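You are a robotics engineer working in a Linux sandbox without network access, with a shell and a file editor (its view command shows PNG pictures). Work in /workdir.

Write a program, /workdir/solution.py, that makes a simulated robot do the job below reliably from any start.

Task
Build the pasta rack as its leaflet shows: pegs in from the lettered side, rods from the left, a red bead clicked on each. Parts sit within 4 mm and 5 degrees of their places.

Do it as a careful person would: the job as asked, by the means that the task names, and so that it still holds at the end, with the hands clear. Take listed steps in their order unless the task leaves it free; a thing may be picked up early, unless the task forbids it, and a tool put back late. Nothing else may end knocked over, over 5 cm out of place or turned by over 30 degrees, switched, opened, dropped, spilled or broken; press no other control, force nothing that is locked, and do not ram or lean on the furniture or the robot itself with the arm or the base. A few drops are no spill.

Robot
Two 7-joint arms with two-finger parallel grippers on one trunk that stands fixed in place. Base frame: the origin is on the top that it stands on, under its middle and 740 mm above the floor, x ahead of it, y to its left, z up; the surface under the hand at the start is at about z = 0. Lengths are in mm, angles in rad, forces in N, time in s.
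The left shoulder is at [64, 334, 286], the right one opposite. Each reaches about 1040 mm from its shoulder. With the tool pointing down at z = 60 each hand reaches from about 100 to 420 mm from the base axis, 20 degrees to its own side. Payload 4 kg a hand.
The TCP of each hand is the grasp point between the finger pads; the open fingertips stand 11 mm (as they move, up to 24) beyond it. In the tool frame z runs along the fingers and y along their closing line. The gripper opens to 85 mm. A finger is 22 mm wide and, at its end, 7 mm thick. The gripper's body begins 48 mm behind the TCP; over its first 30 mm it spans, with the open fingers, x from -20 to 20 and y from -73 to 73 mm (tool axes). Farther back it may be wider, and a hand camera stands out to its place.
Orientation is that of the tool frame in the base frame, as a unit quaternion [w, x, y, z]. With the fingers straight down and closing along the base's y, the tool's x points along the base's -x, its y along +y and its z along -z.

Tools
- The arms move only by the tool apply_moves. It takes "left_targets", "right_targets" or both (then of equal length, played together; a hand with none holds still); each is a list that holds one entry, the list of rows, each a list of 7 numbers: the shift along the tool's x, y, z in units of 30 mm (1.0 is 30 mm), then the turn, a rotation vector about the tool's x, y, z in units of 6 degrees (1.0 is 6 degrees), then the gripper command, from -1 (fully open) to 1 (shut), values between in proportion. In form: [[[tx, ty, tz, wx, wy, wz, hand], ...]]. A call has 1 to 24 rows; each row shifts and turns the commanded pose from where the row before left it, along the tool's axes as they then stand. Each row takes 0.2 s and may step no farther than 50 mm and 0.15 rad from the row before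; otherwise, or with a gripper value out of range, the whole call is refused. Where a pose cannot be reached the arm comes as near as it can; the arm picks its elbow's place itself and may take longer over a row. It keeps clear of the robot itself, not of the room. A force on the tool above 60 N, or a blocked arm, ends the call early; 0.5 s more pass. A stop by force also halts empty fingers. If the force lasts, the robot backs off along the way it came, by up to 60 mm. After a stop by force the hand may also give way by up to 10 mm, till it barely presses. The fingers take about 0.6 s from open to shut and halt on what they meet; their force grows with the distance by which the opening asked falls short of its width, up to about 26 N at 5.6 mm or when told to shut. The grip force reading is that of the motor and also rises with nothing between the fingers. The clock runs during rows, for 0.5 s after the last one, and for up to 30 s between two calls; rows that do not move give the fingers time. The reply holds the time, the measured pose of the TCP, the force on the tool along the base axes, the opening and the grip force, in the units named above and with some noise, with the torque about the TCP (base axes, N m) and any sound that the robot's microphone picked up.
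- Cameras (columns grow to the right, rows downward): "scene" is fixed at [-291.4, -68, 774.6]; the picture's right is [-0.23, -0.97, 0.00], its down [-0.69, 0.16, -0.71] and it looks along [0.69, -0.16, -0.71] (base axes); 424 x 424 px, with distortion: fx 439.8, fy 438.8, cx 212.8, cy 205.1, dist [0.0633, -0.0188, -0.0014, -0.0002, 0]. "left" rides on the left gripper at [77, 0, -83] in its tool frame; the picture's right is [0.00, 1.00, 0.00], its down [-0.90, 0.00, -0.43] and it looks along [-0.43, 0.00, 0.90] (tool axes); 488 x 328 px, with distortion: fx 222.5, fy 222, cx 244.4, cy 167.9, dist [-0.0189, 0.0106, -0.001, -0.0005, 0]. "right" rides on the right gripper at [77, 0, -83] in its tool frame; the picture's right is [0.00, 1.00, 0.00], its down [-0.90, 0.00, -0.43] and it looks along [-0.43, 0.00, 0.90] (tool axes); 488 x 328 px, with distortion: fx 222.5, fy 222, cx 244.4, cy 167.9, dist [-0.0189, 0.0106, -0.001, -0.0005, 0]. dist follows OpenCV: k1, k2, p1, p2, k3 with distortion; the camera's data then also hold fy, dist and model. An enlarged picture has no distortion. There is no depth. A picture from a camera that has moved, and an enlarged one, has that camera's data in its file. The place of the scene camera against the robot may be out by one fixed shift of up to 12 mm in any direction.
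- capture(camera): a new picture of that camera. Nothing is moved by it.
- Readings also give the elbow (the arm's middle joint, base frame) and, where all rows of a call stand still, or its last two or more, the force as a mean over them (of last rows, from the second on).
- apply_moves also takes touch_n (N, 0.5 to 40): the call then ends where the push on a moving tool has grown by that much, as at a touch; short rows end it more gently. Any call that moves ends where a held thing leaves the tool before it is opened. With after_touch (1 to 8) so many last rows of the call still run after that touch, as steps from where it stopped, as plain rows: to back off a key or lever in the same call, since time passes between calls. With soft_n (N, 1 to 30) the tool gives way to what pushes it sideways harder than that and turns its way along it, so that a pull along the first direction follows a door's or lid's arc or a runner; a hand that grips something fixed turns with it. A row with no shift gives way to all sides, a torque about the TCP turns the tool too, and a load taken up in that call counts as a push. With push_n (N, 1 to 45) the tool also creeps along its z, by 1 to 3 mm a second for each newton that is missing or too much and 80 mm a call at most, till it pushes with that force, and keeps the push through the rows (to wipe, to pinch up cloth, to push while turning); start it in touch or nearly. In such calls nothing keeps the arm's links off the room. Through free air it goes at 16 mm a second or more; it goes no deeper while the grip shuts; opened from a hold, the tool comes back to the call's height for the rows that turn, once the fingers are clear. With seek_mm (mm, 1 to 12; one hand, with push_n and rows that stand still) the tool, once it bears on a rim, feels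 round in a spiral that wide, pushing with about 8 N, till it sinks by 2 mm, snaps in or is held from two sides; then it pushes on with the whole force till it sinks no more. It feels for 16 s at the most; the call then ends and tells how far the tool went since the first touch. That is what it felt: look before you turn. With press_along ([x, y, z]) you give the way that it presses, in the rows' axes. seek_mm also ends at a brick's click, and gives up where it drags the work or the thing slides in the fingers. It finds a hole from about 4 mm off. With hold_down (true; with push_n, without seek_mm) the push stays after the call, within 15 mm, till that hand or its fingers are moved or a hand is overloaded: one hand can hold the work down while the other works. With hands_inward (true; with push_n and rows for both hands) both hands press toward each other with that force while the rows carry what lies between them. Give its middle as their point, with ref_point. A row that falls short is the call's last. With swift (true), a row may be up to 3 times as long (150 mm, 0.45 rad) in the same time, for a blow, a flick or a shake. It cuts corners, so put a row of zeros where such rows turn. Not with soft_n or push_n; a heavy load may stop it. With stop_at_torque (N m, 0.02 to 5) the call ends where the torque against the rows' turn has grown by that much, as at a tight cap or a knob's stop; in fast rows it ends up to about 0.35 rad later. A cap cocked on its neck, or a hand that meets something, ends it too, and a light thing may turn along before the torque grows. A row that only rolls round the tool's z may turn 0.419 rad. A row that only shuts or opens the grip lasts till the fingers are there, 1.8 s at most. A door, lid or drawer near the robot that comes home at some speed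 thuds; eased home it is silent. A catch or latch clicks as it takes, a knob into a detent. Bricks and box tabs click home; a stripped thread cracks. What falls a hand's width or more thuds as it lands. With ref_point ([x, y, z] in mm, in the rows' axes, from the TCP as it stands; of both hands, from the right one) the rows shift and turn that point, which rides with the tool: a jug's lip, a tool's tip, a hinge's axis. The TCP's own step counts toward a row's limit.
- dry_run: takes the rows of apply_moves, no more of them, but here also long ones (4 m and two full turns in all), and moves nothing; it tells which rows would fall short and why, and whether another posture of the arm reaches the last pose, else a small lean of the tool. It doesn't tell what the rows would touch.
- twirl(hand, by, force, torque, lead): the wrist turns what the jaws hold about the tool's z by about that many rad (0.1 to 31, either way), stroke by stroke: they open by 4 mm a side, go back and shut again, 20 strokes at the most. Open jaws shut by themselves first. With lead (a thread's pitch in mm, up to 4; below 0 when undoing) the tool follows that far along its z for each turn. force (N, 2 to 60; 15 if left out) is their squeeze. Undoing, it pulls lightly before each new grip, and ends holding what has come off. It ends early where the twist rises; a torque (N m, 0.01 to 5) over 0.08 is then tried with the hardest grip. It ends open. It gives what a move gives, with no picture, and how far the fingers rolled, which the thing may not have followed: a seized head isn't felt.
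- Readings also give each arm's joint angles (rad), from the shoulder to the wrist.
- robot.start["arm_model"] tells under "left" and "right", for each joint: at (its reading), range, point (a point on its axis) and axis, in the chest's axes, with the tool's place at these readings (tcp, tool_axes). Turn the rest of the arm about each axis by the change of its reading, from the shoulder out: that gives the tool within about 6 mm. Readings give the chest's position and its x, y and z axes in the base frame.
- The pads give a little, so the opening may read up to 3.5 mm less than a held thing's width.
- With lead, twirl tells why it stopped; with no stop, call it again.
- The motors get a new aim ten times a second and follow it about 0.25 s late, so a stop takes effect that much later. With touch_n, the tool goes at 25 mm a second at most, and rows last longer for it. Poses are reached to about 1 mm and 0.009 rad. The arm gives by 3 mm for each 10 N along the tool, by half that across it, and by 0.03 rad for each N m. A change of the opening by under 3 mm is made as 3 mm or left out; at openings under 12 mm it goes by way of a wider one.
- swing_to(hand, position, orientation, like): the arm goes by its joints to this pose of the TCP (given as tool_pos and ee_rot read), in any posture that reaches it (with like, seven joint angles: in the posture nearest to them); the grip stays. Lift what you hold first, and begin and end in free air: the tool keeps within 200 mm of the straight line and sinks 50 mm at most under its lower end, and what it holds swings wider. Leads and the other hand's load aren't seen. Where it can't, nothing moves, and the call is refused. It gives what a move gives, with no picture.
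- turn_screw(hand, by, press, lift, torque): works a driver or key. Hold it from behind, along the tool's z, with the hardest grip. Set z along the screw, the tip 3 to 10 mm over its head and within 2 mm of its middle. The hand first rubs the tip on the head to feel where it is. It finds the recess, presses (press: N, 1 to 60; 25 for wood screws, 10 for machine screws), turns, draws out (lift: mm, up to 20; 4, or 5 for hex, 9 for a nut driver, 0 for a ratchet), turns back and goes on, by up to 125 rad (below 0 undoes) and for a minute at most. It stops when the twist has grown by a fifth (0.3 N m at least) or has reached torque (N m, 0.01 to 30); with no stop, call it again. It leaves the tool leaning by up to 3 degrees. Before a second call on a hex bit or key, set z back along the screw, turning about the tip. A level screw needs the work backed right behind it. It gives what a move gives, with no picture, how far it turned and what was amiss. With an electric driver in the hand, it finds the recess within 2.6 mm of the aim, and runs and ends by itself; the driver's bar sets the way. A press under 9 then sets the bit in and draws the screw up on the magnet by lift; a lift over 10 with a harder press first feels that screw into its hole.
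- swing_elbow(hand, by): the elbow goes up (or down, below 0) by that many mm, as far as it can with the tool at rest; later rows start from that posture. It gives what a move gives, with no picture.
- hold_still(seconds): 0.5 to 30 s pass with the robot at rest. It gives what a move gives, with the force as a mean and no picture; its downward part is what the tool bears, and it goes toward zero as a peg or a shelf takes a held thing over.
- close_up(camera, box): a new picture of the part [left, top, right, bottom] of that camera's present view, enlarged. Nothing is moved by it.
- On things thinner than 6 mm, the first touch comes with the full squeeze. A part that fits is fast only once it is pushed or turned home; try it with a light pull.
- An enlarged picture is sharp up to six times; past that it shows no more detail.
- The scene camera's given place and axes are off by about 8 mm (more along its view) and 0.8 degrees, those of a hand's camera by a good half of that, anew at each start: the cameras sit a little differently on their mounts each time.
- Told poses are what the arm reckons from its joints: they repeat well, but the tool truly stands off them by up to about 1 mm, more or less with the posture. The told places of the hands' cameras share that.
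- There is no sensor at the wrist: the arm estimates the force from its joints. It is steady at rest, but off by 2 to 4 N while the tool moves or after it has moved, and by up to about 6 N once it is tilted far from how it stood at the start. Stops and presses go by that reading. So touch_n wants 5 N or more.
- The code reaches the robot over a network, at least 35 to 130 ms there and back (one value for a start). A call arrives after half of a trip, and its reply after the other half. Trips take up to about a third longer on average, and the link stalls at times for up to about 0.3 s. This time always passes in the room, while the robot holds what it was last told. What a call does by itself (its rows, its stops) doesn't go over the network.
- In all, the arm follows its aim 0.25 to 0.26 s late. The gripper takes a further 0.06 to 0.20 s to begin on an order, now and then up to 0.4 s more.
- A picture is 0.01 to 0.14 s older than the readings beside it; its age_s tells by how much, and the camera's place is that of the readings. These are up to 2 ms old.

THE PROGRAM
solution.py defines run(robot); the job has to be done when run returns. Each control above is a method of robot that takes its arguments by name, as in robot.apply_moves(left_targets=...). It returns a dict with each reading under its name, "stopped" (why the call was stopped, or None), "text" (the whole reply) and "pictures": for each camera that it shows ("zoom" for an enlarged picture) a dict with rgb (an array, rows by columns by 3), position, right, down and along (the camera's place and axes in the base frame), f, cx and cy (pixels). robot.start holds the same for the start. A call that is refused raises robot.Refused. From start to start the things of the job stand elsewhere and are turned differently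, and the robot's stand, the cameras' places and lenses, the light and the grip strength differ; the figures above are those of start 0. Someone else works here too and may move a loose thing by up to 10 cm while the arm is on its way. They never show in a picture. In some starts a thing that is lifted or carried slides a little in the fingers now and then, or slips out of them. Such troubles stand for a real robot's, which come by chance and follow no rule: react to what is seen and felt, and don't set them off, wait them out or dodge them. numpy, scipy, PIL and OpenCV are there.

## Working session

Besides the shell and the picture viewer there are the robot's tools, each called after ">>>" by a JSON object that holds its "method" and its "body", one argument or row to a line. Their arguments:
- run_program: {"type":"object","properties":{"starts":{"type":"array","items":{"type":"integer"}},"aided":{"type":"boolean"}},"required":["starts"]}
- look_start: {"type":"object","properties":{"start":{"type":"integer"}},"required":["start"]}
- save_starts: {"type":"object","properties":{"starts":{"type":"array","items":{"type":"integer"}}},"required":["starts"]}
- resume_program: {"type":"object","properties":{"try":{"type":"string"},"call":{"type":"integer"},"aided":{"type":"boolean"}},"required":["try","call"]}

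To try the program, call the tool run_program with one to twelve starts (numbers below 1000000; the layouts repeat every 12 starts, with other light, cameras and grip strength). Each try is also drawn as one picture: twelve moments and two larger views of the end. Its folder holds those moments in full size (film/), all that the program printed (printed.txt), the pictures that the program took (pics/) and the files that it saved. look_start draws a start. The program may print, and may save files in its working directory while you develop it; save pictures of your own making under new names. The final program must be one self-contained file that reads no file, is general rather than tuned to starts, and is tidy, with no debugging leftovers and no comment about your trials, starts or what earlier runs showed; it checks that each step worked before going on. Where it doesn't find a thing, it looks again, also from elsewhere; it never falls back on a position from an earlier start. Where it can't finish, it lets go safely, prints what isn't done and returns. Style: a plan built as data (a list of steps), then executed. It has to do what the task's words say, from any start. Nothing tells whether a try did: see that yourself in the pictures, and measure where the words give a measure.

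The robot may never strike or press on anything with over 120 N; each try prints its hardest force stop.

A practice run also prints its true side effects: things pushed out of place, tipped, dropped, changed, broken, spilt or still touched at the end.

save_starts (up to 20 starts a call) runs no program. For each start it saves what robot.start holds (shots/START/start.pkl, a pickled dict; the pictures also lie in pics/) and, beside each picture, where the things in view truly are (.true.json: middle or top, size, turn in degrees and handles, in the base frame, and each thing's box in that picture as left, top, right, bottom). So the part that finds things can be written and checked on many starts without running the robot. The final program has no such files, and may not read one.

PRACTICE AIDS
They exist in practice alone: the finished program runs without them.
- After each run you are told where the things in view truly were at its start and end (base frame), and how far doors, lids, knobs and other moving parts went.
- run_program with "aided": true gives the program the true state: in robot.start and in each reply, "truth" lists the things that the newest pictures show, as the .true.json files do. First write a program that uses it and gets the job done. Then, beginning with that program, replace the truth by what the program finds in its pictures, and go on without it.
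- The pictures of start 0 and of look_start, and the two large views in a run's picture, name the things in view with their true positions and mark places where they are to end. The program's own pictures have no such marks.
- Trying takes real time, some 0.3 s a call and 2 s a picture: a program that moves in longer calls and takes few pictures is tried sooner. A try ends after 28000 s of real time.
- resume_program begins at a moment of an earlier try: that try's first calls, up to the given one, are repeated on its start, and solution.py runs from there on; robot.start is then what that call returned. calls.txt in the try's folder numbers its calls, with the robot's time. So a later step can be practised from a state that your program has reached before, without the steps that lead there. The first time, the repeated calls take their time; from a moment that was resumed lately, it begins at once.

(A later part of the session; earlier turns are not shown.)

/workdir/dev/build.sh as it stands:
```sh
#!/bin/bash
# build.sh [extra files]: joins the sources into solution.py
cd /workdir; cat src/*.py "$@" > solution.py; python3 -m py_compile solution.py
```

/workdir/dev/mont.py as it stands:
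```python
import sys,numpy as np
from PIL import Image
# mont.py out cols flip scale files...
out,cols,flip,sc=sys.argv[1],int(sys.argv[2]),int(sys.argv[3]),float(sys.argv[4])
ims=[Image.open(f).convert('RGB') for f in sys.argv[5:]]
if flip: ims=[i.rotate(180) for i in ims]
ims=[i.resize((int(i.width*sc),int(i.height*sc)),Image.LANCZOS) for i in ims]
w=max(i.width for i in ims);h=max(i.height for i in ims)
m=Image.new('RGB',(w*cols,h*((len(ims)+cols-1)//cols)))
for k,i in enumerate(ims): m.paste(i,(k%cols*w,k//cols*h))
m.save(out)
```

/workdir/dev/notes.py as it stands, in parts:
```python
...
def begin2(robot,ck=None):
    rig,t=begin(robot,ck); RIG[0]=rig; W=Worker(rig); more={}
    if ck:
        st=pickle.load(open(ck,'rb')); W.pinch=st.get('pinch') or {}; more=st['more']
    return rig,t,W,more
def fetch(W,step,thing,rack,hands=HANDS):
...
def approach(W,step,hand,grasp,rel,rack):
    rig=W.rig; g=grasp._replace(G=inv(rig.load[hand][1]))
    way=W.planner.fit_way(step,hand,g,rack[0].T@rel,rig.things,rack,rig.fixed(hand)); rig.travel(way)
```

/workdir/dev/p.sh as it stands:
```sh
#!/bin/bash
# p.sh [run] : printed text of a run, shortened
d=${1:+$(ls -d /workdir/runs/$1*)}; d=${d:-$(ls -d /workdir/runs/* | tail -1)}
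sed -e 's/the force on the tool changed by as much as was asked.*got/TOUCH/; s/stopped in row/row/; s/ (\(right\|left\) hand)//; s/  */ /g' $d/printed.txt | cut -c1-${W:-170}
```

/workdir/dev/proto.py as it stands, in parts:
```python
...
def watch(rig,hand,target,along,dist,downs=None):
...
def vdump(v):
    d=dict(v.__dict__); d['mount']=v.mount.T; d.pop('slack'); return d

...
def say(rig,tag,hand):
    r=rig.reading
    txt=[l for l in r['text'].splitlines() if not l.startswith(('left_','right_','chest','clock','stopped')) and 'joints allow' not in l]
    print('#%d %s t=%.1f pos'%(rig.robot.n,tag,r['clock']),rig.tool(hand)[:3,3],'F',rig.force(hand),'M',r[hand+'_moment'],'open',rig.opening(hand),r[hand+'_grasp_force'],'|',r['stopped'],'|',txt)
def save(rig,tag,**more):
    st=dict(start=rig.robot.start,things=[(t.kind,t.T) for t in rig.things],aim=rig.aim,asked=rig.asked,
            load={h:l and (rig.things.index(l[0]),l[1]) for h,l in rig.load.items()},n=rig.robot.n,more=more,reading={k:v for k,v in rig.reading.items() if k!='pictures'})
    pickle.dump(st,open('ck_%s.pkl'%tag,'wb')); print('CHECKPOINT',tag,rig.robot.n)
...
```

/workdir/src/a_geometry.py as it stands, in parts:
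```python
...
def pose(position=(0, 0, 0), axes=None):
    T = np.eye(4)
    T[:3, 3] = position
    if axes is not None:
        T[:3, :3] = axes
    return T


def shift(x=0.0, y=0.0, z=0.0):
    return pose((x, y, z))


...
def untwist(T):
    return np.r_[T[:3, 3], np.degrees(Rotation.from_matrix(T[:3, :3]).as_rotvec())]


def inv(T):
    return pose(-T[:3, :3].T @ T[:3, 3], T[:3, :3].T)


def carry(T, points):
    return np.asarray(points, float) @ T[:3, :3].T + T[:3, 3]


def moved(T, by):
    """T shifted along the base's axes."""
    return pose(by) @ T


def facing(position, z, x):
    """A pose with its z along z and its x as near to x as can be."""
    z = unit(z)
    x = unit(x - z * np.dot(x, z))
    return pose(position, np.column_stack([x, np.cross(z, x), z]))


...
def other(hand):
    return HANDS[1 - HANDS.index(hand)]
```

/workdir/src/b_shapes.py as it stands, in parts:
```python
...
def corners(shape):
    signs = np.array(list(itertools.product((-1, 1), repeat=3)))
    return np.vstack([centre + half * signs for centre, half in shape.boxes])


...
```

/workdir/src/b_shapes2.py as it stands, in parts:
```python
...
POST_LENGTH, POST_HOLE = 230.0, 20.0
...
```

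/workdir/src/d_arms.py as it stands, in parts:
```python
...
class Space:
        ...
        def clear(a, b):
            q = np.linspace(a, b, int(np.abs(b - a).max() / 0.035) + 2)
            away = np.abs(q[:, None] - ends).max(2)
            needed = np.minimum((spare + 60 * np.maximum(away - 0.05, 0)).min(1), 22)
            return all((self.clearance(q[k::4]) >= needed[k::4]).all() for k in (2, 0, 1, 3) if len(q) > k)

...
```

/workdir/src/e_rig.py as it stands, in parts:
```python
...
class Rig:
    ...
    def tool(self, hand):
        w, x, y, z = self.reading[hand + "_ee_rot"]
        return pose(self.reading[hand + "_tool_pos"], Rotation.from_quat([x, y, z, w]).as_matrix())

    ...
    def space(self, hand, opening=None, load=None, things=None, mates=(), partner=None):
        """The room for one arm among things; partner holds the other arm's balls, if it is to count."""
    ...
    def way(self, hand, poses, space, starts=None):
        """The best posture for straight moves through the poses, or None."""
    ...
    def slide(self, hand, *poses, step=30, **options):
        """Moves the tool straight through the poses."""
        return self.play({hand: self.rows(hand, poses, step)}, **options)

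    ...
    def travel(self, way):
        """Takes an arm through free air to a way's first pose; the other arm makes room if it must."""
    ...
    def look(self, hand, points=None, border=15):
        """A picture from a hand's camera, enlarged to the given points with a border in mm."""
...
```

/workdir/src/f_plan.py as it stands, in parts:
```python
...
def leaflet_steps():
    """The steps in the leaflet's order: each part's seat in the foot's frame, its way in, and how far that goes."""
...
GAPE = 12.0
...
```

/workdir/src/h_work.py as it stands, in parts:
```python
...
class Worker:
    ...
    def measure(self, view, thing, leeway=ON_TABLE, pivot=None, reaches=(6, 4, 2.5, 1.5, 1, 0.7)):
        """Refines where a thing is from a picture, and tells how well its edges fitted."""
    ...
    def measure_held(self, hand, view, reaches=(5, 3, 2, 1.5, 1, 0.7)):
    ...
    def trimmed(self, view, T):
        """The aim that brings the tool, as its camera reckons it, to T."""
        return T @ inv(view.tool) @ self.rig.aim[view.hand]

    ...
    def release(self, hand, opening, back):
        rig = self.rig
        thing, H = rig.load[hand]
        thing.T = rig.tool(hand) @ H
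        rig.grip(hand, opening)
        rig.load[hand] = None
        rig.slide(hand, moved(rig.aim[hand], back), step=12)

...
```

```bash
cd /workdir; dev/p.sh
```

```text
direct left post right 48 [ 16.7 0. 139.15] [0. 0. 0. 0. 0. 0.]
#4 measure post sup 1.00 n 154 [ 0.81 0.02 0.02 -0. 0. -0.12] [0.15 0.97 0.3 0.2 0.2 0.14]
#7 grip t=11.1 pos [ 522.5 -261.1 25.6] F [ 0.3 1.2 -2.9] M [0.3, -0.06, -0.02] open 30.0 44.7 | None | []
#9 lifted t=13.8 pos [ 522.4 -261.3 95.6] F [ 0.4 -0.3 -4.4] M [0.45, 0.15, -0.08] open 30.0 45.0 | None | []
#10 held post sup 1.00 n 84 [ 0.02 0.03 0.28 -0.09 0.2 0.07] [1.38 0.3 1.29 0.38 0.85 0.4 ]
#14 refused right [ 1.72 -0.37 1.41 2.06 0.99 -0.03 1.76] -> [ 1.62 0.01 1.02 2.11 1.42 -0.37 1.77] [ 601.1 -197. 448.4] [438.75 68.37 408.91]
#19 measure foot sup 0.78 n 132 [-0.96 -1.25 -0.05 -0.02 -0. 0.03] [0.83 0.25 0.19 0.09 0.1 0.4 ]
#19 held post sup 1.00 n 48 [-0.08 0.11 -0.28 -0.08 0.12 0.07] [1.4 0.41 1.28 0.38 0.83 0.4 ]
#21 in t=35.4 pos [289.4 156.1 159.7] F [-1.6 0.9 -1.8] M [-0.01, -0.04, -0.21] open 30.0 44.8 | row 15: TOUCH | []
in foot [-0.42 0.08 0.11 -0.24 0.1 0.18]
CHECKPOINT doneleftpost 25
direct right post right 48 [ 16.7 0. 139.15] [ 0. 0. 0. -0. 0. 180.]
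#33 measure post sup 1.00 n 154 [ 0.16 -0.61 0. -0.01 -0. -0.44] [0.15 0.97 0.3 0.2 0.2 0.13]
#36 grip t=61.0 pos [ 460.9 -313.7 25.6] F [ 0. 2. -1.4] M [0.06, 0.12, -0.04] open 30.0 44.7 | None | []
#38 lifted t=63.8 pos [ 460.3 -313.8 95.8] F [-0.2 1.4 -4.1] M [0.11, 0.02, -0.24] open 30.0 44.8 | None | []
#39 held post sup 1.00 n 84 [ 0.1 0.03 0.38 0.05 0.01 -0.05] [1.38 0.3 1.29 0.38 0.84 0.4 ]
#40 astray left [ 0.19 -0.01 0.19 1.51 0.01 1.2 2.47] -> [0. 0. 0. 1.5 0.01 1.2 2.47] [506.2 331.8 449.1] [506.08 331.41 448.95]
#45 measure foot sup 0.77 n 122 [ 0.53 1.47 -0.02 0. 0. 0.07] [0.81 0.25 0.19 0.1 0.1 0.4 ]
#45 held post sup 0.91 n 48 [ 0. 0.05 -0.11 -0.05 0.08 0.06] [1.41 0.4 1.27 0.38 0.83 0.4 ]
#47 in t=81.2 pos [275.9 -40.2 160.2] F [-0.1 -1.2 1. ] M [0.08, 0.02, -0.08] open 30.0 45.0 | row 15: TOUCH | []
in foot [ 0.37 0.2 0.34 -0.06 -0.14 0. ]
CHECKPOINT donerightpost 51
staging right 38 [ 271.41 -591.34 8. -113.44 -25.15 -113.44]
#57 measure peg sup 0.93 n 172 [ 1.63 -0.6 -0.12 -0.01 -0.06 0.17] [0.41 0.11 0.28 0.2 0.19 0.24]
#60 grip t=101.2 pos [ 227.6 -377.5 27.6] F [ 0.6 1.4 -1.8] M [0.03, 0.19, 0.29] open 15.6 45.4 | None | []
#62 lifted t=103.7 pos [ 227.9 -377.7 97.8] F [ 1.6 1.3 -2.5] M [0.17, 0.4, 0.13] open 15.6 45.3 | None | []
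#63 held peg sup 0.97 n 129 [ 0.01 0.14 0.22 -0.13 0.04 -0.14] [0.71 0.21 0.92 0.42 0.63 0.35]
#66 put t=109.5 pos [ 265.6 -594.1 27.4] F [1.6 0.5 1.6] M [-0.11, 0.04, -0.02] open 15.6 44.8 | None | []
#69 measure peg sup 0.96 n 160 [ 1.47 -0.49 -0.06 0.01 -0.01 -0.07] [0.43 0.21 0.29 0.2 0.2 0.24]
direct left peg right 15 [ 20.04 0. -22.37] [ 0. 0. 0. -0. -0. 20.]
#75 measure peg sup 0.98 n 155 [-1.1 -0.01 -0.03 0. -0. 0.08] [0.34 0.18 0.29 0.2 0.19 0.25]
#78 grip t=127.8 pos [ 251.4 -601.4 28.6] F [-1. 0.6 0.3] M [-0.11, 0.1, -0.07] open 15.6 45.1 | None | []
#80 lifted t=130.5 pos [ 251. -600.7 99.3] F [-0.9 -0.3 -0.9] M [-0.04, -0.17, -0.16] open 15.6 45.1 | None | []
#81 held peg sup 1.00 n 95 [-0.2 0.31 0.5 -0.11 0.03 -0.28] [0.77 0.26 1.07 0.48 0.5 0.31]
#87 measure foot sup 1.00 n 11 [-0.26 -0.54 -0.01 -0. -0. 0.15] [1.52 1.03 0.2 0.1 0.1 0.79]
#87 held peg sup 0.99 n 86 [ 0.05 -0.13 0.16 0.04 -0.06 0.09] [1.03 0.29 1.14 0.48 0.54 0.35]
CHECKPOINT leftpeg 88
#89 in 10 t=146.2 pos [193.7 171.5 58.6] F [ 0.1 -0.4 -1.3] M [0.05, 0.21, -0.08] open 15.6 45.2 | None | []
#90 measure foot sup 0.42 n 12 [ 2.07 -0.15 0.02 0.01 0. -0.69] [1.22 2. 0.2 0.1 0.1 0.85]
#91 in 25 t=148.0 pos [208.2 170.2 58.1] F [-0.1 -0.2 -1.3] M [0.15, 0.12, 0.13] open 15.6 44.8 | None | []
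#92 measure foot sup 0.76 n 34 [ 2.07 0.36 0.02 0.01 0. -0.59] [0.98 0.85 0.2 0.1 0.1 0.62]
#93 in 45 t=150.3 pos [228. 168.8 58.5] F [-0.1 0.6 -1.2] M [0.09, -0.1, -0.18] open 15.6 44.9 | None | []
#94 measure foot sup 0.61 n 68 [ 0.66 -0.22 0.01 0. 0. -0.2 ] [0.89 0.63 0.2 0.1 0.1 0.49]
#95 in 58 t=152.1 pos [240. 168. 58.3] F [-2.1 2.2 -2.3] M [-0.02, -0.01, 0.01] open 15.6 44.4 | None | []
#96 measure foot sup 0.65 n 70 [-0.42 -0.03 -0. -0. -0. 0.02] [0.86 0.56 0.2 0.1 0.1 0.49]
in foot [ 0.11 1.16 -4.13 1.01 -0.76 0.25]
CHECKPOINT doneleftpeg 100
staging right 27 [ 409.96 -506.15 8. -98.86 -44.01 -98.86]
#106 measure peg sup 0.97 n 171 [ 1.14 -0.77 -0.1 0.01 -0.04 -0.05] [0.31 0.14 0.28 0.2 0.19 0.25]
#109 grip t=173.8 pos [ 301.9 -472.8 27.2] F [ 1.7 -0.2 -0.7] M [-0.03, 0.27, 0.08] open 15.6 44.9 | None | []
#111 lifted t=176.5 pos [ 301.9 -472.4 97.7] F [ 1.3 0.1 -1.3] M [-0.12, 0.15, 0.0] open 15.6 44.8 | None | []
#112 held peg sup 0.98 n 136 [-0.87 0.05 -0.26 -0.18 -0.25 -0.34] [0.62 0.22 0.82 0.46 0.89 0.31]
#115 put t=182.0 pos [ 404.8 -511.9 27.2] F [ 1.6 -0.2 0. ] M [-0.01, 0.2, -0.06] open 15.6 45.0 | None | []
#118 measure peg sup 0.96 n 172 [ 1.12 0.54 -0.15 0.04 -0.04 0.07] [0.2 0.21 0.28 0.2 0.2 0.27]
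direct right peg right 15 [ 20.16 0. -22.4 ] [ 0. 0. 0. 0. 0. -40.]
#123 measure peg sup 0.88 n 163 [-0.12 -0.05 -0.02 0. -0. -0.09] [0.16 0.17 0.29 0.2 0.2 0.28]
#126 grip t=198.1 pos [ 394.8 -521.7 27. ] F [ 0.2 -0.2 -0.8] M [0.05, 0.16, -0.06] open 15.6 44.8 | None | []
#128 lifted t=200.6 pos [ 395. -522. 97.7] F [-1.5 -0.3 -1.3] M [0.01, -0.1, -0.17] open 15.6 44.7 | None | []
#129 held peg sup 0.98 n 136 [ 0.21 0.21 -0.19 -0.08 -0.08 0.22] [0.52 0.24 0.83 0.48 1.42 0.31]
#138 measure foot sup 0.85 n 116 [-1.26 -0.03 -0.01 0.01 -0.01 0.2 ] [0.66 0.34 0.19 0.1 0.1 0.35]
#138 held peg sup 1.00 n 86 [ 0.2 -0.02 0.16 0.01 -0.21 -0.03] [0.8 0.27 1.44 0.48 2.34 0.32]
CHECKPOINT rightpeg 139
#140 in 10 t=221.6 pos [178.8 -37.2 53.6] F [-1.3 -1.9 0.2] M [0.03, -0.02, 0.05] open 15.6 45.1 | None | []
#141 measure foot sup 0.84 n 93 [-0.23 0.11 -0.02 0.01 -0.01 0.18] [0.7 0.29 0.19 0.1 0.1 0.37]
#142 in 25 t=223.7 pos [193.1 -38.6 53.1] F [-0.3 -1.4 0.1] M [0.03, 0.01, 0.03] open 15.6 44.4 | None | []
#143 measure foot sup 0.90 n 89 [ 0.04 0.48 -0.02 0.01 -0. 0.02] [0.63 0.27 0.19 0.1 0.1 0.35]
#144 in 45 t=225.9 pos [213.9 -40. 53.5] F [ 0.1 -1.8 0.8] M [0.13, 0.0, -0.05] open 15.6 44.7 | None | []
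#145 measure foot sup 0.99 n 104 [ 0.14 -0.23 -0.04 0.01 -0. -0.09] [0.98 0.29 0.19 0.09 0.1 0.49]
#146 in 58 t=227.8 pos [226.2 -40.6 53.5] F [-2.4 -1.1 0.8] M [0.16, 0.11, -0.16] open 15.6 44.6 | None | []
#147 measure foot sup 0.99 n 111 [ 0.33 -0.16 -0.01 -0. -0.01 -0.07] [0.95 0.3 0.19 0.09 0.1 0.48]
in foot [-0.69 -0.02 0.22 0.04 -0.09 -0.28]
CHECKPOINT donerightpeg 151
```

```bash
cd /workdir; d=runs/014_start10; python3 dev/mont.py /tmp/m.png 4 0 0.48 $d/ov_019_measure* $d/ov_075* $d/ov_081* $d/ov_087_m* $d/ov_096* $d/ov_129* $d/ov_138_m* $d/ov_138_h* $d/ov_141* $d/ov_147* ; python3 - <<'EOF'
from PIL import Image
import glob
a=Image.open('/tmp/m.png'); f=sorted(glob.glob('/workdir/runs/014_start10/pics/*.png')); print(f[-1])
w,h=a.width//4,a.height//3
a.paste(Image.open(f[-1]).resize((w,h)),(3*w,2*h)); a.save('/tmp/m.png')
EOF
```

```text
/workdir/runs/014_start10/pics/182_zoom.png
```

View /tmp/m.png

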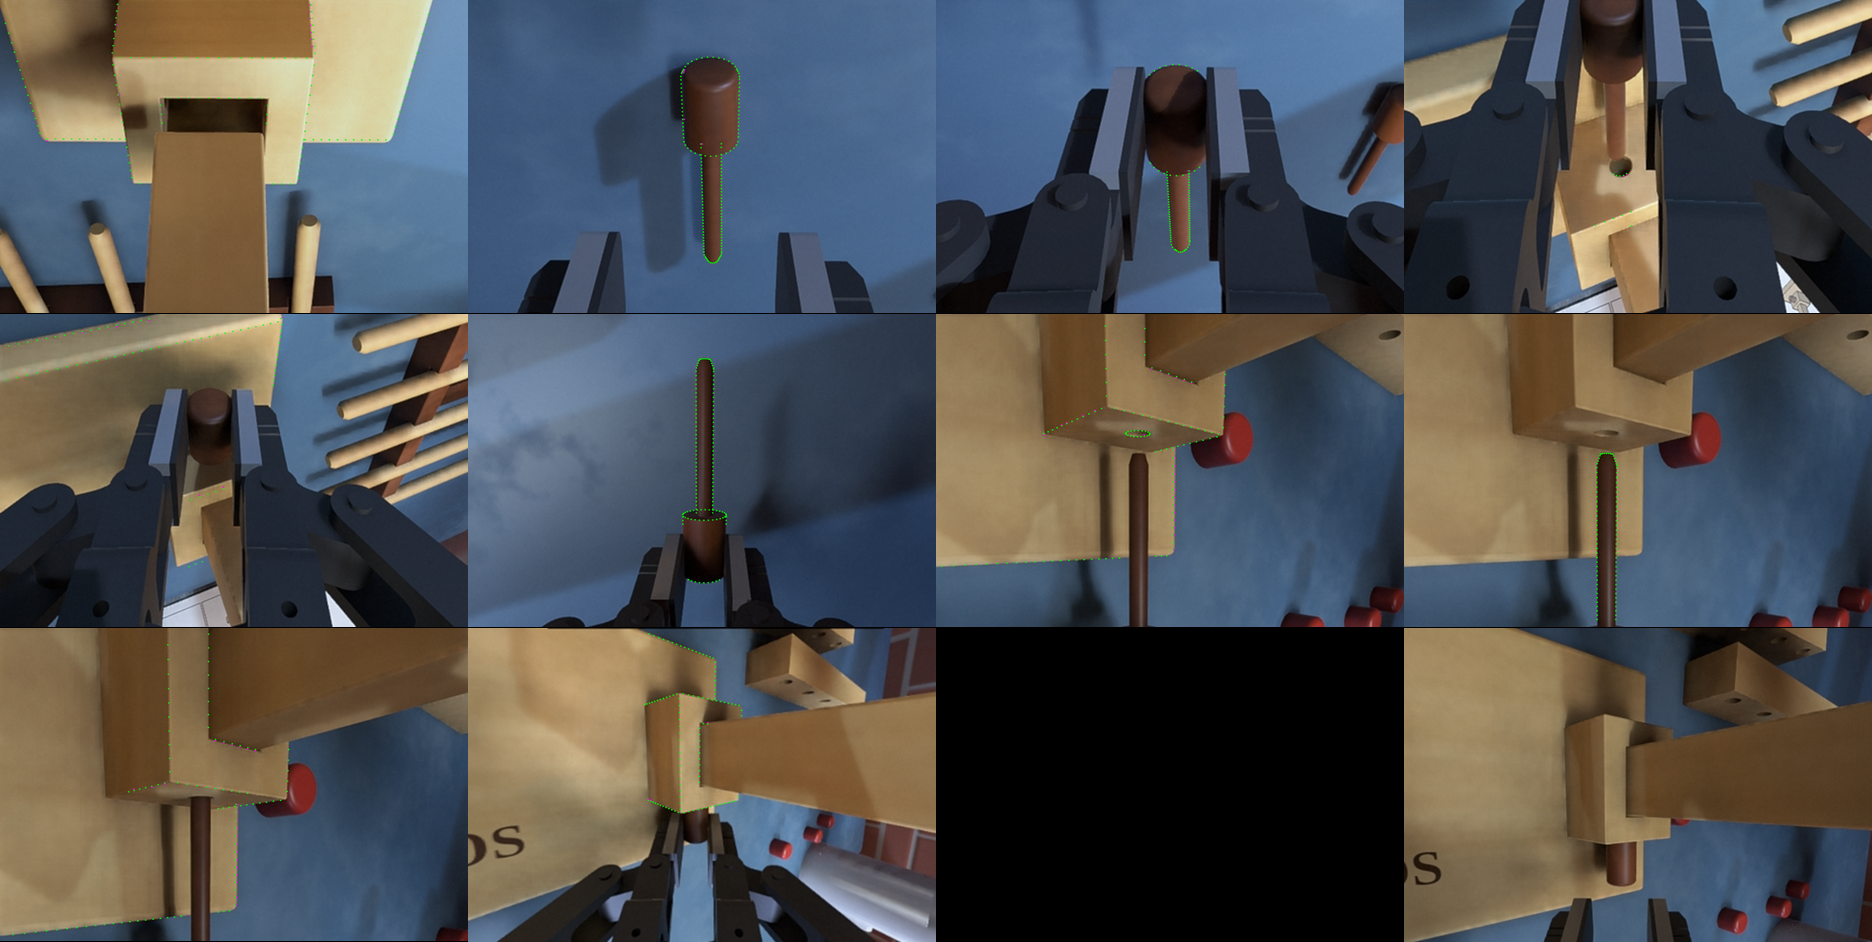

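```bash
cd /workdir; cat > dev/x6.py <<'EOF'
def bar_on(W,step,thing,post,rack,peek):
    rig=W.rig; foot=rack[0]; hand,grasp,rel=fetch(W,step,thing,rack)
    if peek:
        T=facing((420,-150,480),-Z,-X)
        rig.travel(rig.way(hand,[T],rig.space(hand,load=rig.load[hand]))); rig.busy.add(hand)
        c=(rig.tool(hand)@rig.load[hand][1])[:3,3]; out=[]
        for al in [(0,.3,1),(-.3,.1,1),(.3,0,1),(0,-.3,1),(.6,.6,1),(0,1,.8)]:
            try:
                if watch(rig,other(hand),c,al,190): out.append((rig.tool(hand)@rig.load[hand][1],vdump(rig.look(other(hand),c[None],30))))
            except Trouble as e: print(e)
            if len(out)==3: break
        pickle.dump(out,open('mortise.pkl','wb')); rig.busy.clear()
    approach(W,step,hand,grasp,rel,rack)
    top=lambda: post.T@shift(z=POST_LENGTH)
    seat=lambda: pose(top()[:3,3],(foot.T@rel)[:3,:3])
    goal=lambda h: moved(seat(),h*Z)@inv(rig.load[hand][1])
    side=foot.T[:3,0]*np.sign(step.seat[0,3])
    rig.slide(hand,moved(goal(15),35*side),step=10)
    v=rig.look(hand,carry(top(),[(0,0,0),(0,0,-40)]),35); W.measure(v,post,(3,3,.3,.5,.5,1),top())
    W.measure_held(hand,rig.look(hand,carry(rig.tool(hand)@rig.load[hand][1],corners(thing.shape))))
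    T=W.trimmed(v,goal(4)); rig.slide(hand,moved(T,8*Z),T,step=6); save(rig,step.name.replace(' ',''),W,rel=rel,hand=hand)
    rig.slide(hand,moved(T,-36*Z),step=2.5,touch_n=8); say(rig,'in',hand)
    print('bar on post',untwist(inv(seat())@rig.look(hand).tool@rig.load[hand][1]))
    W.release(hand,grasp.width+GAPE,-70*rig.aim[hand][:3,2]); rack.append(thing)
    W.measure(rig.look(hand,carry(thing.T,corners(thing.shape))),thing,(2,2,1,1,1,2)); print('bar in foot',untwist(inv(foot.T)@thing.T))
def run(robot):
    rig,t,W,_=begin2(robot,'/workdir/runs/014_start10/ck_donerightpeg.pkl'); foot=t[0]; S=leaflet_steps(); rack=[foot,t[1],t[2],t[5],t[6]]
    bar_on(W,S[4],t[3],t[1],rack,True); save(rig,'bar1',W)
    bar_on(W,S[5],t[4],t[2],rack,False); save(rig,'bars',W)
EOF
dev/build.sh dev/proto.py dev/notes.py dev/x6.py
```

```text
(no output)
```

>>> {"method": "resume_program", "body": {
  "try": "014_start10",
  "call": 151
}}

```text
refused: call: 1 to 150 in that try
```

>>> {"method": "resume_program", "body": {
  "try": "014_start10",
  "call": 150
}}

```text
start 10: the program crashed; ended at 251 s after 16 calls; force stops 0; side effects: pr bar0 is still touched; picture: runs/015_start10/film.png
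truly, at the start (base frame, mm): rack foot middle [283.0, 58.0, 27.0], turned -94.0 degrees; rack post middle [521.0, -237.0, 9.0], turned 92.0 degrees; cross bar middle [393.0, -183.0, 22.0], turned 2.0 degrees; locking peg middle [249.0, -380.0, 8.0], turned -95.0 degrees; rack post middle [460.0, -289.0, 9.0], turned 92.0 degrees; cross bar middle [334.0, -255.0, 22.0], turned -6.0 degrees; locking peg middle [324.0, -465.0, 8.0], turned -72.0 degrees; drying rod middle [257.0, 393.0, 19.0], turned 0.0 degrees; drying rod middle [303.0, 392.0, 19.0], turned 0.0 degrees; drying rod middle [349.0, 392.0, 19.0], turned 0.0 degrees; drying rod middle [395.0, 392.0, 19.0], turned 0.0 degrees; drying rod middle [441.0, 392.0, 19.0], turned 0.0 degrees; end bead middle [257.0, -128.0, 11.0], turned -57.0 degrees; end bead middle [88.0, -181.0, 11.0], turned -26.0 degrees; end bead middle [146.0, -208.0, 11.0], turned -114.0 degrees; end bead middle [142.0, -350.0, 11.0], turned -123.0 degrees
truly, at the end (base frame, mm): rack foot middle [283.0, 58.0, 27.0], turned -94.0 degrees; rack post middle [291.0, 172.0, 135.0], turned 86.0 degrees; cross bar middle [392.0, -183.0, 91.0], turned 2.0 degrees; locking peg middle [278.0, 173.0, 39.0], turned -93.0 degrees; rack post middle [267.0, -183.0, 37.0], turned 86.0 degrees; cross bar middle [334.0, -255.0, 22.0], turned -6.0 degrees; locking peg middle [263.0, -56.0, 39.0], turned -95.0 degrees; drying rod middle [257.0, 393.0, 19.0], turned 0.0 degrees; drying rod middle [303.0, 392.0, 19.0], turned 0.0 degrees; drying rod middle [349.0, 392.0, 19.0], turned 0.0 degrees; drying rod middle [395.0, 392.0, 19.0], turned 0.0 degrees; drying rod middle [441.0, 392.0, 19.0], turned 0.0 degrees; end bead middle [257.0, -128.0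, 11.0], turned -57.0 degrees; end bead middle [88.0, -181.0, 11.0], turned -26.0 degrees; end bead middle [146.0, -208.0, 11.0], turned -114.0 degrees; end bead middle [142.0, -350.0, 11.0], turned -123.0 degrees
direct left cross bar left 0 [ 0.    0.   39.36] [  0.   0.   0.  -0.   0. 180.]
#155 astray right [ 0.68  0.   -0.12  1.5  -1.19 -1.2   1.14] -> [ 0.8   0.    0.    1.5  -1.18 -1.2   1.14] [ 541.4 -216.8  845.8] [ 541.77 -216.17  845.67]
#161 measure bar sup 1.00 n 145 [-0.08 -0.97  0.03 -0.01 -0.   -0.31] [0.16 1.03 0.29 0.2  0.2  0.13]
#164 grip t=248.7 pos [ 392.2 -183.8   39.6] F [-0.6  1.6  0.5] M [-0.14, 0.16, 0.07] open 27.9 44.8 | None | []
#166 lifted t=251.2 pos [ 392.4 -183.4  109. ] F [-0.6 -1.1 -2.3] M [0.13, -0.08, -0.11] open 27.9 43.8 | None | []
#167 held bar sup 1.00 n 54 [ 0.   -0.08 -0.01 -0.02 -0.04  0.03] [1.5  0.24 0.92 0.49 1.03 0.23]
Traceback (most recent call last):
  File "solution.py", line 1442, in run
    bar_on(W,S[4],t[3],t[1],rack,True); save(rig,'bar1',W)
    ~~~~~~^^^^^^^^^^^^^^^^^^^^^^^^^^^^
  File "solution.py", line 1419, in bar_on
    rig.travel(rig.way(hand,[T],rig.space(hand,load=rig.load[hand]))); rig.busy.add(hand)
    ~~~~~~~~~~^^^^^^^^^^^^^^^^^^^^^^^^^^^^^^^^^^^^^^^^^^^^^^^^^^^^^^^
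  File "solution.py", line 874, in travel
    hand, partner = way.hand, other(way.hand)
                    ^^^^^^^^
AttributeError: 'NoneType' object has no attribute 'hand'
```

```bash
cd /workdir; dev/p.sh | head -30; tail -3 runs/015*/calls.txt; head -3 runs/015*/calls.txt
```

```text
direct left cross bar left 0 [ 0. 0. 39.36] [ 0. 0. 0. -0. 0. 180.]
#155 astray right [ 0.68 0. -0.12 1.5 -1.19 -1.2 1.14] -> [ 0.8 0. 0. 1.5 -1.18 -1.2 1.14] [ 541.4 -216.8 845.8] [ 541.77 -216.17 845.67]
#161 measure bar sup 1.00 n 145 [-0.08 -0.97 0.03 -0.01 -0. -0.31] [0.16 1.03 0.29 0.2 0.2 0.13]
#164 grip t=248.7 pos [ 392.2 -183.8 39.6] F [-0.6 1.6 0.5] M [-0.14, 0.16, 0.07] open 27.9 44.8 | None | []
#166 lifted t=251.2 pos [ 392.4 -183.4 109. ] F [-0.6 -1.1 -2.3] M [0.13, -0.08, -0.11] open 27.9 43.8 | None | []
#167 held bar sup 1.00 n 54 [ 0. -0.08 -0.01 -0.02 -0.04 0.03] [1.5 0.24 0.92 0.49 1.03 0.23]
Traceback (most recent call last):
 File "solution.py", line 1442, in run
 bar_on(W,S[4],t[3],t[1],rack,True); save(rig,'bar1',W)
 ~~~~~~^^^^^^^^^^^^^^^^^^^^^^^^^^^^
 File "solution.py", line 1419, in bar_on
 rig.travel(rig.way(hand,[T],rig.space(hand,load=rig.load[hand]))); rig.busy.add(hand)
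 ~~~~~~~~~~^^^^^^^^^^^^^^^^^^^^^^^^^^^^^^^^^^^^^^^^^^^^^^^^^^^^^^^
 File "solution.py", line 874, in travel
 hand, partner = way.hand, other(way.hand)
 ^^^^^^^^
AttributeError: 'NoneType' object has no attribute 'hand'
164 249.7 s apply_moves
165 251.2 s apply_moves
166 251.3 s capture
1 1.4 s apply_moves
2 4.6 s swing_to
3 5.7 s hold_still
```

```bash
cd /workdir; ls; ls runs | tail -5; ls runs/015_start10 runs/015_start10/film; wc -l src/*.py dev/*.py; cat runs/015_start10/calls.txt | tail -25
```

```text
__pycache__
dev
pics
runs
shots
solution.py
src
start0
011_start10
012_start10
013_start10
014_start10
015_start10
runs/015_start10:
calls.txt
film
film.png
ov_161_measure_bar.png
ov_167_held_bar.png
pics
printed.txt
solution.py

runs/015_start10/film:
00_0s.png
01_16s.png
02_34s.png
03_53s.png
04_73s.png
05_92s.png
06_116s.png
07_137s.png
08_160s.png
09_189s.png
10_224s.png
11_251s.png
   93 src/a_geometry.py
  122 src/b_shapes.py
   62 src/b_shapes2.py
  199 src/c_fit.py
  274 src/d_arms.py
  202 src/e_rig.py
  241 src/f_plan.py
   94 src/h_work.py
   56 dev/base.py
   27 dev/dims.py
   21 dev/dims2.py
   27 dev/footdims.py
   22 dev/handgrid.py
   30 dev/layouts.py
   52 dev/lib.py
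   11 dev/mont.py
   31 dev/notes.py
   28 dev/ortho0.py
   96 dev/proto.py
   15 dev/t_arm.py
   13 dev/x1.py
   28 dev/x2.py
   10 dev/x3.py
    6 dev/x4.py
   20 dev/x5.py
   29 dev/x6.py
 1809 total
142 215.3 s close_up
143 217.4 s apply_moves
144 217.5 s close_up
145 219.2 s apply_moves
146 219.3 s capture
147 219.6 s capture
148 221.1 s apply_moves
149 222.5 s apply_moves
150 222.7 s close_up
151 224.3 s apply_moves
152 226.4 s swing_to
153 229.0 s swing_to
154 231.6 s swing_to
155 233.9 s swing_to
156 237.2 s swing_to
157 240.5 s swing_to
158 242.4 s swing_to
159 243.5 s hold_still
160 243.7 s close_up
161 244.8 s apply_moves
162 247.4 s apply_moves
163 248.7 s apply_moves
164 249.7 s apply_moves
165 251.2 s apply_moves
166 251.3 s capture
```

```bash
cd /workdir; cat src/a_geometry.py src/b_shapes.py src/b_shapes2.py
```

```text
"""Builds the pasta rack: posts, pegs, cross bars, rods and beads, in the leaflet's order.

Lengths are in mm and poses are 4 x 4 matrices. In the foot's frame x runs from left to right
as seen from the lettered side, y away from that side and z up.
"""
import itertools
from collections import namedtuple

import cv2
import numpy as np
from scipy.spatial.transform import Rotation

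HANDS = ("left", "right")
X, Y, Z = np.eye(3)


class Trouble(Exception):
    """A step went wrong in a way that another attempt may mend."""


# ------------------------------------------------------------------ geometry

def unit(v):
    v = np.asarray(v, float)
    return v / np.linalg.norm(v, axis=-1, keepdims=True)


def pose(position=(0, 0, 0), axes=None):
    T = np.eye(4)
    T[:3, 3] = position
    if axes is not None:
        T[:3, :3] = axes
    return T


def shift(x=0.0, y=0.0, z=0.0):
    return pose((x, y, z))


def turn(axis, degrees):
    return pose(axes=cv2.Rodrigues(np.asarray(axis, float) * np.radians(degrees))[0])


def twist(d):
    """The pose for three shifts and a rotation vector in degrees."""
    return pose(d[:3], cv2.Rodrigues(np.radians(d[3:]))[0])


def untwist(T):
    return np.r_[T[:3, 3], np.degrees(Rotation.from_matrix(T[:3, :3]).as_rotvec())]


def inv(T):
    return pose(-T[:3, :3].T @ T[:3, 3], T[:3, :3].T)


def carry(T, points):
    return np.asarray(points, float) @ T[:3, :3].T + T[:3, 3]


def moved(T, by):
    """T shifted along the base's axes."""
    return pose(by) @ T


def facing(position, z, x):
    """A pose with its z along z and its x as near to x as can be."""
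    z = unit(z)
    x = unit(x - z * np.dot(x, z))
    return pose(position, np.column_stack([x, np.cross(z, x), z]))


def between(A, B, share):
    d = untwist(inv(A) @ B)
    return A @ twist(d * share)


def apart(A, B):
    """Distance in mm and angle in degrees from one pose to another."""
    d = untwist(inv(A) @ B)
    return np.linalg.norm(d[:3]), np.linalg.norm(d[3:])


def heading(v):
    return np.degrees(np.arctan2(v[1], v[0]))


def on_table(x, y, yaw, z=0.0):
    return shift(x, y, z) @ turn(Z, yaw)


def other(hand):
    return HANDS[1 - HANDS.index(hand)]


# ------------------------------------------------------------------ the parts' shapes

class Shape:
    """A wire model of blocks, holes and turned parts, with boxes that stand for its bulk.

    Each of its marks is a point on an edge: place, tangent, the normals of the two faces that
    meet there, the edge's rounding, whether it shows only in outline, and the edge's number.
    """

    def __init__(self, spacing=3.0):
        self.spacing, self.boxes, self.solid, self.rounds = spacing, [], [], []
        self.marks, self.flanks = np.zeros((0, 15)), np.zeros((0, 5))

    def mark(self, points, tangents, side_a, side_b, rounding=0.0, smooth=False):
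        number = self.marks[-1, 14] + 1 if len(self.marks) else 0
        columns = [np.broadcast_to(c, points.shape) for c in (points, tangents, side_a, side_b, (rounding, smooth, number))]
        self.marks = np.vstack([self.marks, np.hstack(columns)])
        return self

    def edge(self, a, b, side_a, side_b, rounding=0.0):
        count = max(4, int(np.linalg.norm(b - a) / self.spacing))
        shares = (np.arange(count)[:, None] + 0.8) / (count + 0.6)
        return self.mark(a + (b - a) * shares, unit(b - a), side_a, side_b, rounding)

    def bulk(self, centre, size):
        self.boxes.append((np.array(centre, float), np.array(size, float) / 2))
        return self

    def block(self, centre, size, rounding=0.0, skip=lambda middle: False):
        centre, half = self.bulk(centre, size).boxes[-1]
        self.solid.append((centre, half - rounding - 0.1))
        for k, a, b in itertools.product(range(3), (-1, 1), (-1, 1)):
            along, side_a, side_b = np.eye(3)[k], a * np.eye(3)[(k + 1) % 3], b * np.eye(3)[(k + 2) % 3]
            middle = centre + (half - rounding) * (side_a + side_b)
            if not skip(middle):
                self.edge(middle - half * along, middle + half * along, side_a, side_b, rounding)
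        return self

    def window(self, centre, half_a, half_b, normal):
        """The rim of a rectangular opening in a face."""
        for (a, b), side in itertools.product(((half_a, half_b), (half_b, half_a)), (-1, 1)):
            self.edge(centre + side * a - b, centre + side * a + b, normal, normal)
        return self

    def hole(self, centre, normal, radius):
        outward = circle(radius) @ facing(centre, normal, np.roll(np.abs(normal), 1))[:3, :3].T
        return self.mark(centre + radius * outward, np.cross(normal, outward), normal, normal)

    def turned(self, profile):
        """A part turned about z; profile holds (radius, z, sharp) from its lower to its upper end."""
        points = np.array([(0, profile[0][1])] + [p[:2] for p in profile] + [(0, profile[-1][1])], float)
        normals = unit(np.diff(points, axis=0)[:, ::-1] * (1, -1))
        for k, (radius, z, sharp) in enumerate(profile):
            outward = circle(radius)
            faces = [n[0] * outward + n[1] * Z for n in normals[k:k + 2]]
            if normals[k, 0] * normals[k + 1, 1] > normals[k, 1] * normals[k + 1, 0]:
                self.mark(radius * outward + z * Z, np.cross(Z, outward), *faces, smooth=not sharp)
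        for k, (a, b, normal) in enumerate(zip(points, points[1:], normals)):
            if normal[0] > 0.1:
                count = int(np.linalg.norm(b - a) / self.spacing) + 2
                line = a + (b - a) * (np.arange(count)[:, None] + 0.5) / count
                self.flanks = np.vstack([self.flanks, np.column_stack([line, np.tile((*normal, -1 - k), (count, 1))])])
        return self

    def round_bulk(self, radius, low, high):
        self.rounds.append((radius, low, high))
        return self.bulk((0, 0, (low + high) / 2), (2 * radius, 2 * radius, high - low))

    def outline(self, eye):
        """Points, tangents and edge numbers of all that shows from the eye."""
        marks = self.marks
        to_eye = unit(eye - marks[:, :3])
        a, b = marks[:, 6:9], marks[:, 9:12]
        facing_a, facing_b = (to_eye * a).sum(1), (to_eye * b).sum(1)
        rim = facing_a * facing_b < 0
        outward = unit(np.where(rim[:, None], a * np.abs(facing_b)[:, None] + b * np.abs(facing_a)[:, None], a + b))
        shows = rim | ((np.minimum(facing_a, facing_b) > 0.15) & (marks[:, 13] == 0))
        parts = [np.column_stack([marks[:, :3] + marks[:, 12:13] * outward, marks[:, 3:6], marks[:, 14]])[shows]]
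        radius, z, across, along, number = self.flanks.T
        cosine = (radius - along * (eye[2] - z) / across) / max(np.hypot(eye[0], eye[1]), 1e-6)
        for side in (-1, 1):
            angle = np.arctan2(eye[1], eye[0]) + side * np.arccos(np.clip(cosine, -1, 1))
            c, s = np.cos(angle), np.sin(angle)
            parts.append(np.column_stack([radius * c, radius * s, z, -along * c, -along * s, across,
                                          number + side / 4])[np.abs(cosine) < 1])
        marks = np.vstack(parts)
        points, keep = marks[:, :3], np.ones(len(marks), bool)
        for centre, half in self.solid:
            keep &= ~behind_box(eye, points, centre, half)
        for radius, low, high in self.rounds:
            for z in np.linspace(low + 3, high - 0.3, 6):
                share = (z - eye[2]) / (points[:, 2] - eye[2] + 1e-9)
                crossing = eye[:2] + share[:, None] * (points[:, :2] - eye[:2])
                keep &= ~((share > 0) & (share < 0.97) & (np.linalg.norm(crossing, axis=1) < radius - 0.5))
        return points[keep], marks[keep, 3:6], marks[keep, 6]


def circle(radius):
    angle = np.linspace(0, 2 * np.pi, max(20, int(4 * radius)), endpoint=False)
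    return np.column_stack([np.cos(angle), np.sin(angle), 0 * angle])


def corners(shape):
    signs = np.array(list(itertools.product((-1, 1), repeat=3)))
    return np.vstack([centre + half * signs for centre, half in shape.boxes])


def tip_reach(opening):
    """How far the fingertips stand beyond the TCP."""
    return 24 - 57 + np.sqrt(57 ** 2 - (opening / 2 - 5.5) ** 2)


def finger_shape(opening):
    shape, tip, pad = Shape().bulk((0, 0, -75), (40, 84, 54)), tip_reach(opening), opening / 2
    for side in (-1, 1):
        shape.bulk((0, side * (pad + 4), tip - 19), (22, 8, 40))
        shape.bulk((0, side * (pad + 8), tip - 24), (22, 16, 38))
        shape.bulk((0, side * (pad + 20), tip - 46), (38, 40, 22))
        shape.bulk((0, side * (pad / 2 + 40), tip - 72), (38, 80 - pad, 34))
    return shape


PLATE, SOCKET_X, SOCKET_FLOOR, SOCKET_TOP, SOCKET_SIDE, PEG_Z = 18.0, 115.0, 20.0, 54.0, 27.0, 39.0
POST_LENGTH, POST_HOLE = 230.0, 20.0
BAR_HEIGHT, BAR_SIDE, BAR_HOLE_Z, BAR_SINK = 43.0, 14.0, 31.0, 20.0
BAR_HOLES = (-88.0, -44.0, 0.0, 44.0, 88.0)
PEG_HEAD, PEG_SHANK, ROD_HEAD, ROD_SHAFT, BEAD_LENGTH, BEAD_SINK = 24.0, 54.0, 18.0, 271.0, 21.0, 12.0


def foot_shape(rounding=1.5, socket_rounding=0.5):
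    shape = Shape().block((0, 0, PLATE / 2), (300, 130, PLATE), rounding)
    for x in (-SOCKET_X, SOCKET_X):
        shape.block((x, 0, (PLATE + SOCKET_TOP) / 2), (42, 2 * SOCKET_SIDE, SOCKET_TOP - PLATE), socket_rounding,
                    skip=lambda middle: middle[2] < PLATE + 2)
        shape.window(np.array([x, 0, SOCKET_TOP - 0.2]), 9.35 * X, 15.3 * Y, Z)
        for side in (-1, 1):
            shape.hole(np.array([x, side * SOCKET_SIDE, PEG_Z]), side * Y, 3.6)
    return shape


def post_shape(rounding=1.0):
    shape = Shape().block((0, 0, POST_LENGTH / 2), (18, 30, POST_LENGTH), rounding)
    for side in (-1, 1):
        shape.hole(np.array([0, side * 15, POST_HOLE]), side * Y, 4.2)
    return shape


def bar_shape():
    shape = Shape().block((0, 0, BAR_HEIGHT / 2), (2 * BAR_SIDE, 210, BAR_HEIGHT))
    for y, side in itertools.product(BAR_HOLES, (-1, 1)):
        shape.hole(np.array([side * BAR_SIDE, y, BAR_HOLE_Z]), side * X, 5.45)
    return shape


def pin_shape(head_radius, head, dome, radius, length, tip_radius, chamfer, spacing):
    """A peg or rod along z, with its origin where the head meets the shaft."""
    profile = [(head_radius - dome, -head, 0), (head_radius - 0.3 * dome, 0.3 * dome - head, 0), (head_radius, dome - head, 0),
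               (head_radius, 0, 1), (radius, 0, 0), (radius, length - chamfer, 0), (tip_radius, length, 0)]
    return Shape(spacing).turned(profile).round_bulk(head_radius, -head, 0).round_bulk(radius, 0, length)


def bead_shape():
    """A bead along z, with its origin in the mouth of its hole."""
    profile = [(11, 0, 1), (11, BEAD_LENGTH - 3, 0), (10.1, BEAD_LENGTH - 0.9, 0), (8, BEAD_LENGTH, 0)]
    return Shape(1.5).turned(profile).round_bulk(11, 0, BEAD_LENGTH)


SHAPES = {"foot": foot_shape(), "post": post_shape(), "bar": bar_shape(), "bead": bead_shape(),
          "peg": pin_shape(8, PEG_HEAD, 2, 3, PEG_SHANK, 1.9, 3, 1.5),
          "rod": pin_shape(10, ROD_HEAD, 4, 5, ROD_SHAFT, 3, 2.5, 4)}


class Thing:
    """Something on the table: its kind, its shape and where it was last seen."""

    def __init__(self, kind, T, shape=None):
        self.kind, self.T, self.shape = kind, T, shape or SHAPES[kind]

    @property
    def middle(self):
        points = corners(self.shape)
        return carry(self.T, (points.min(0) + points.max(0)) / 2)
```

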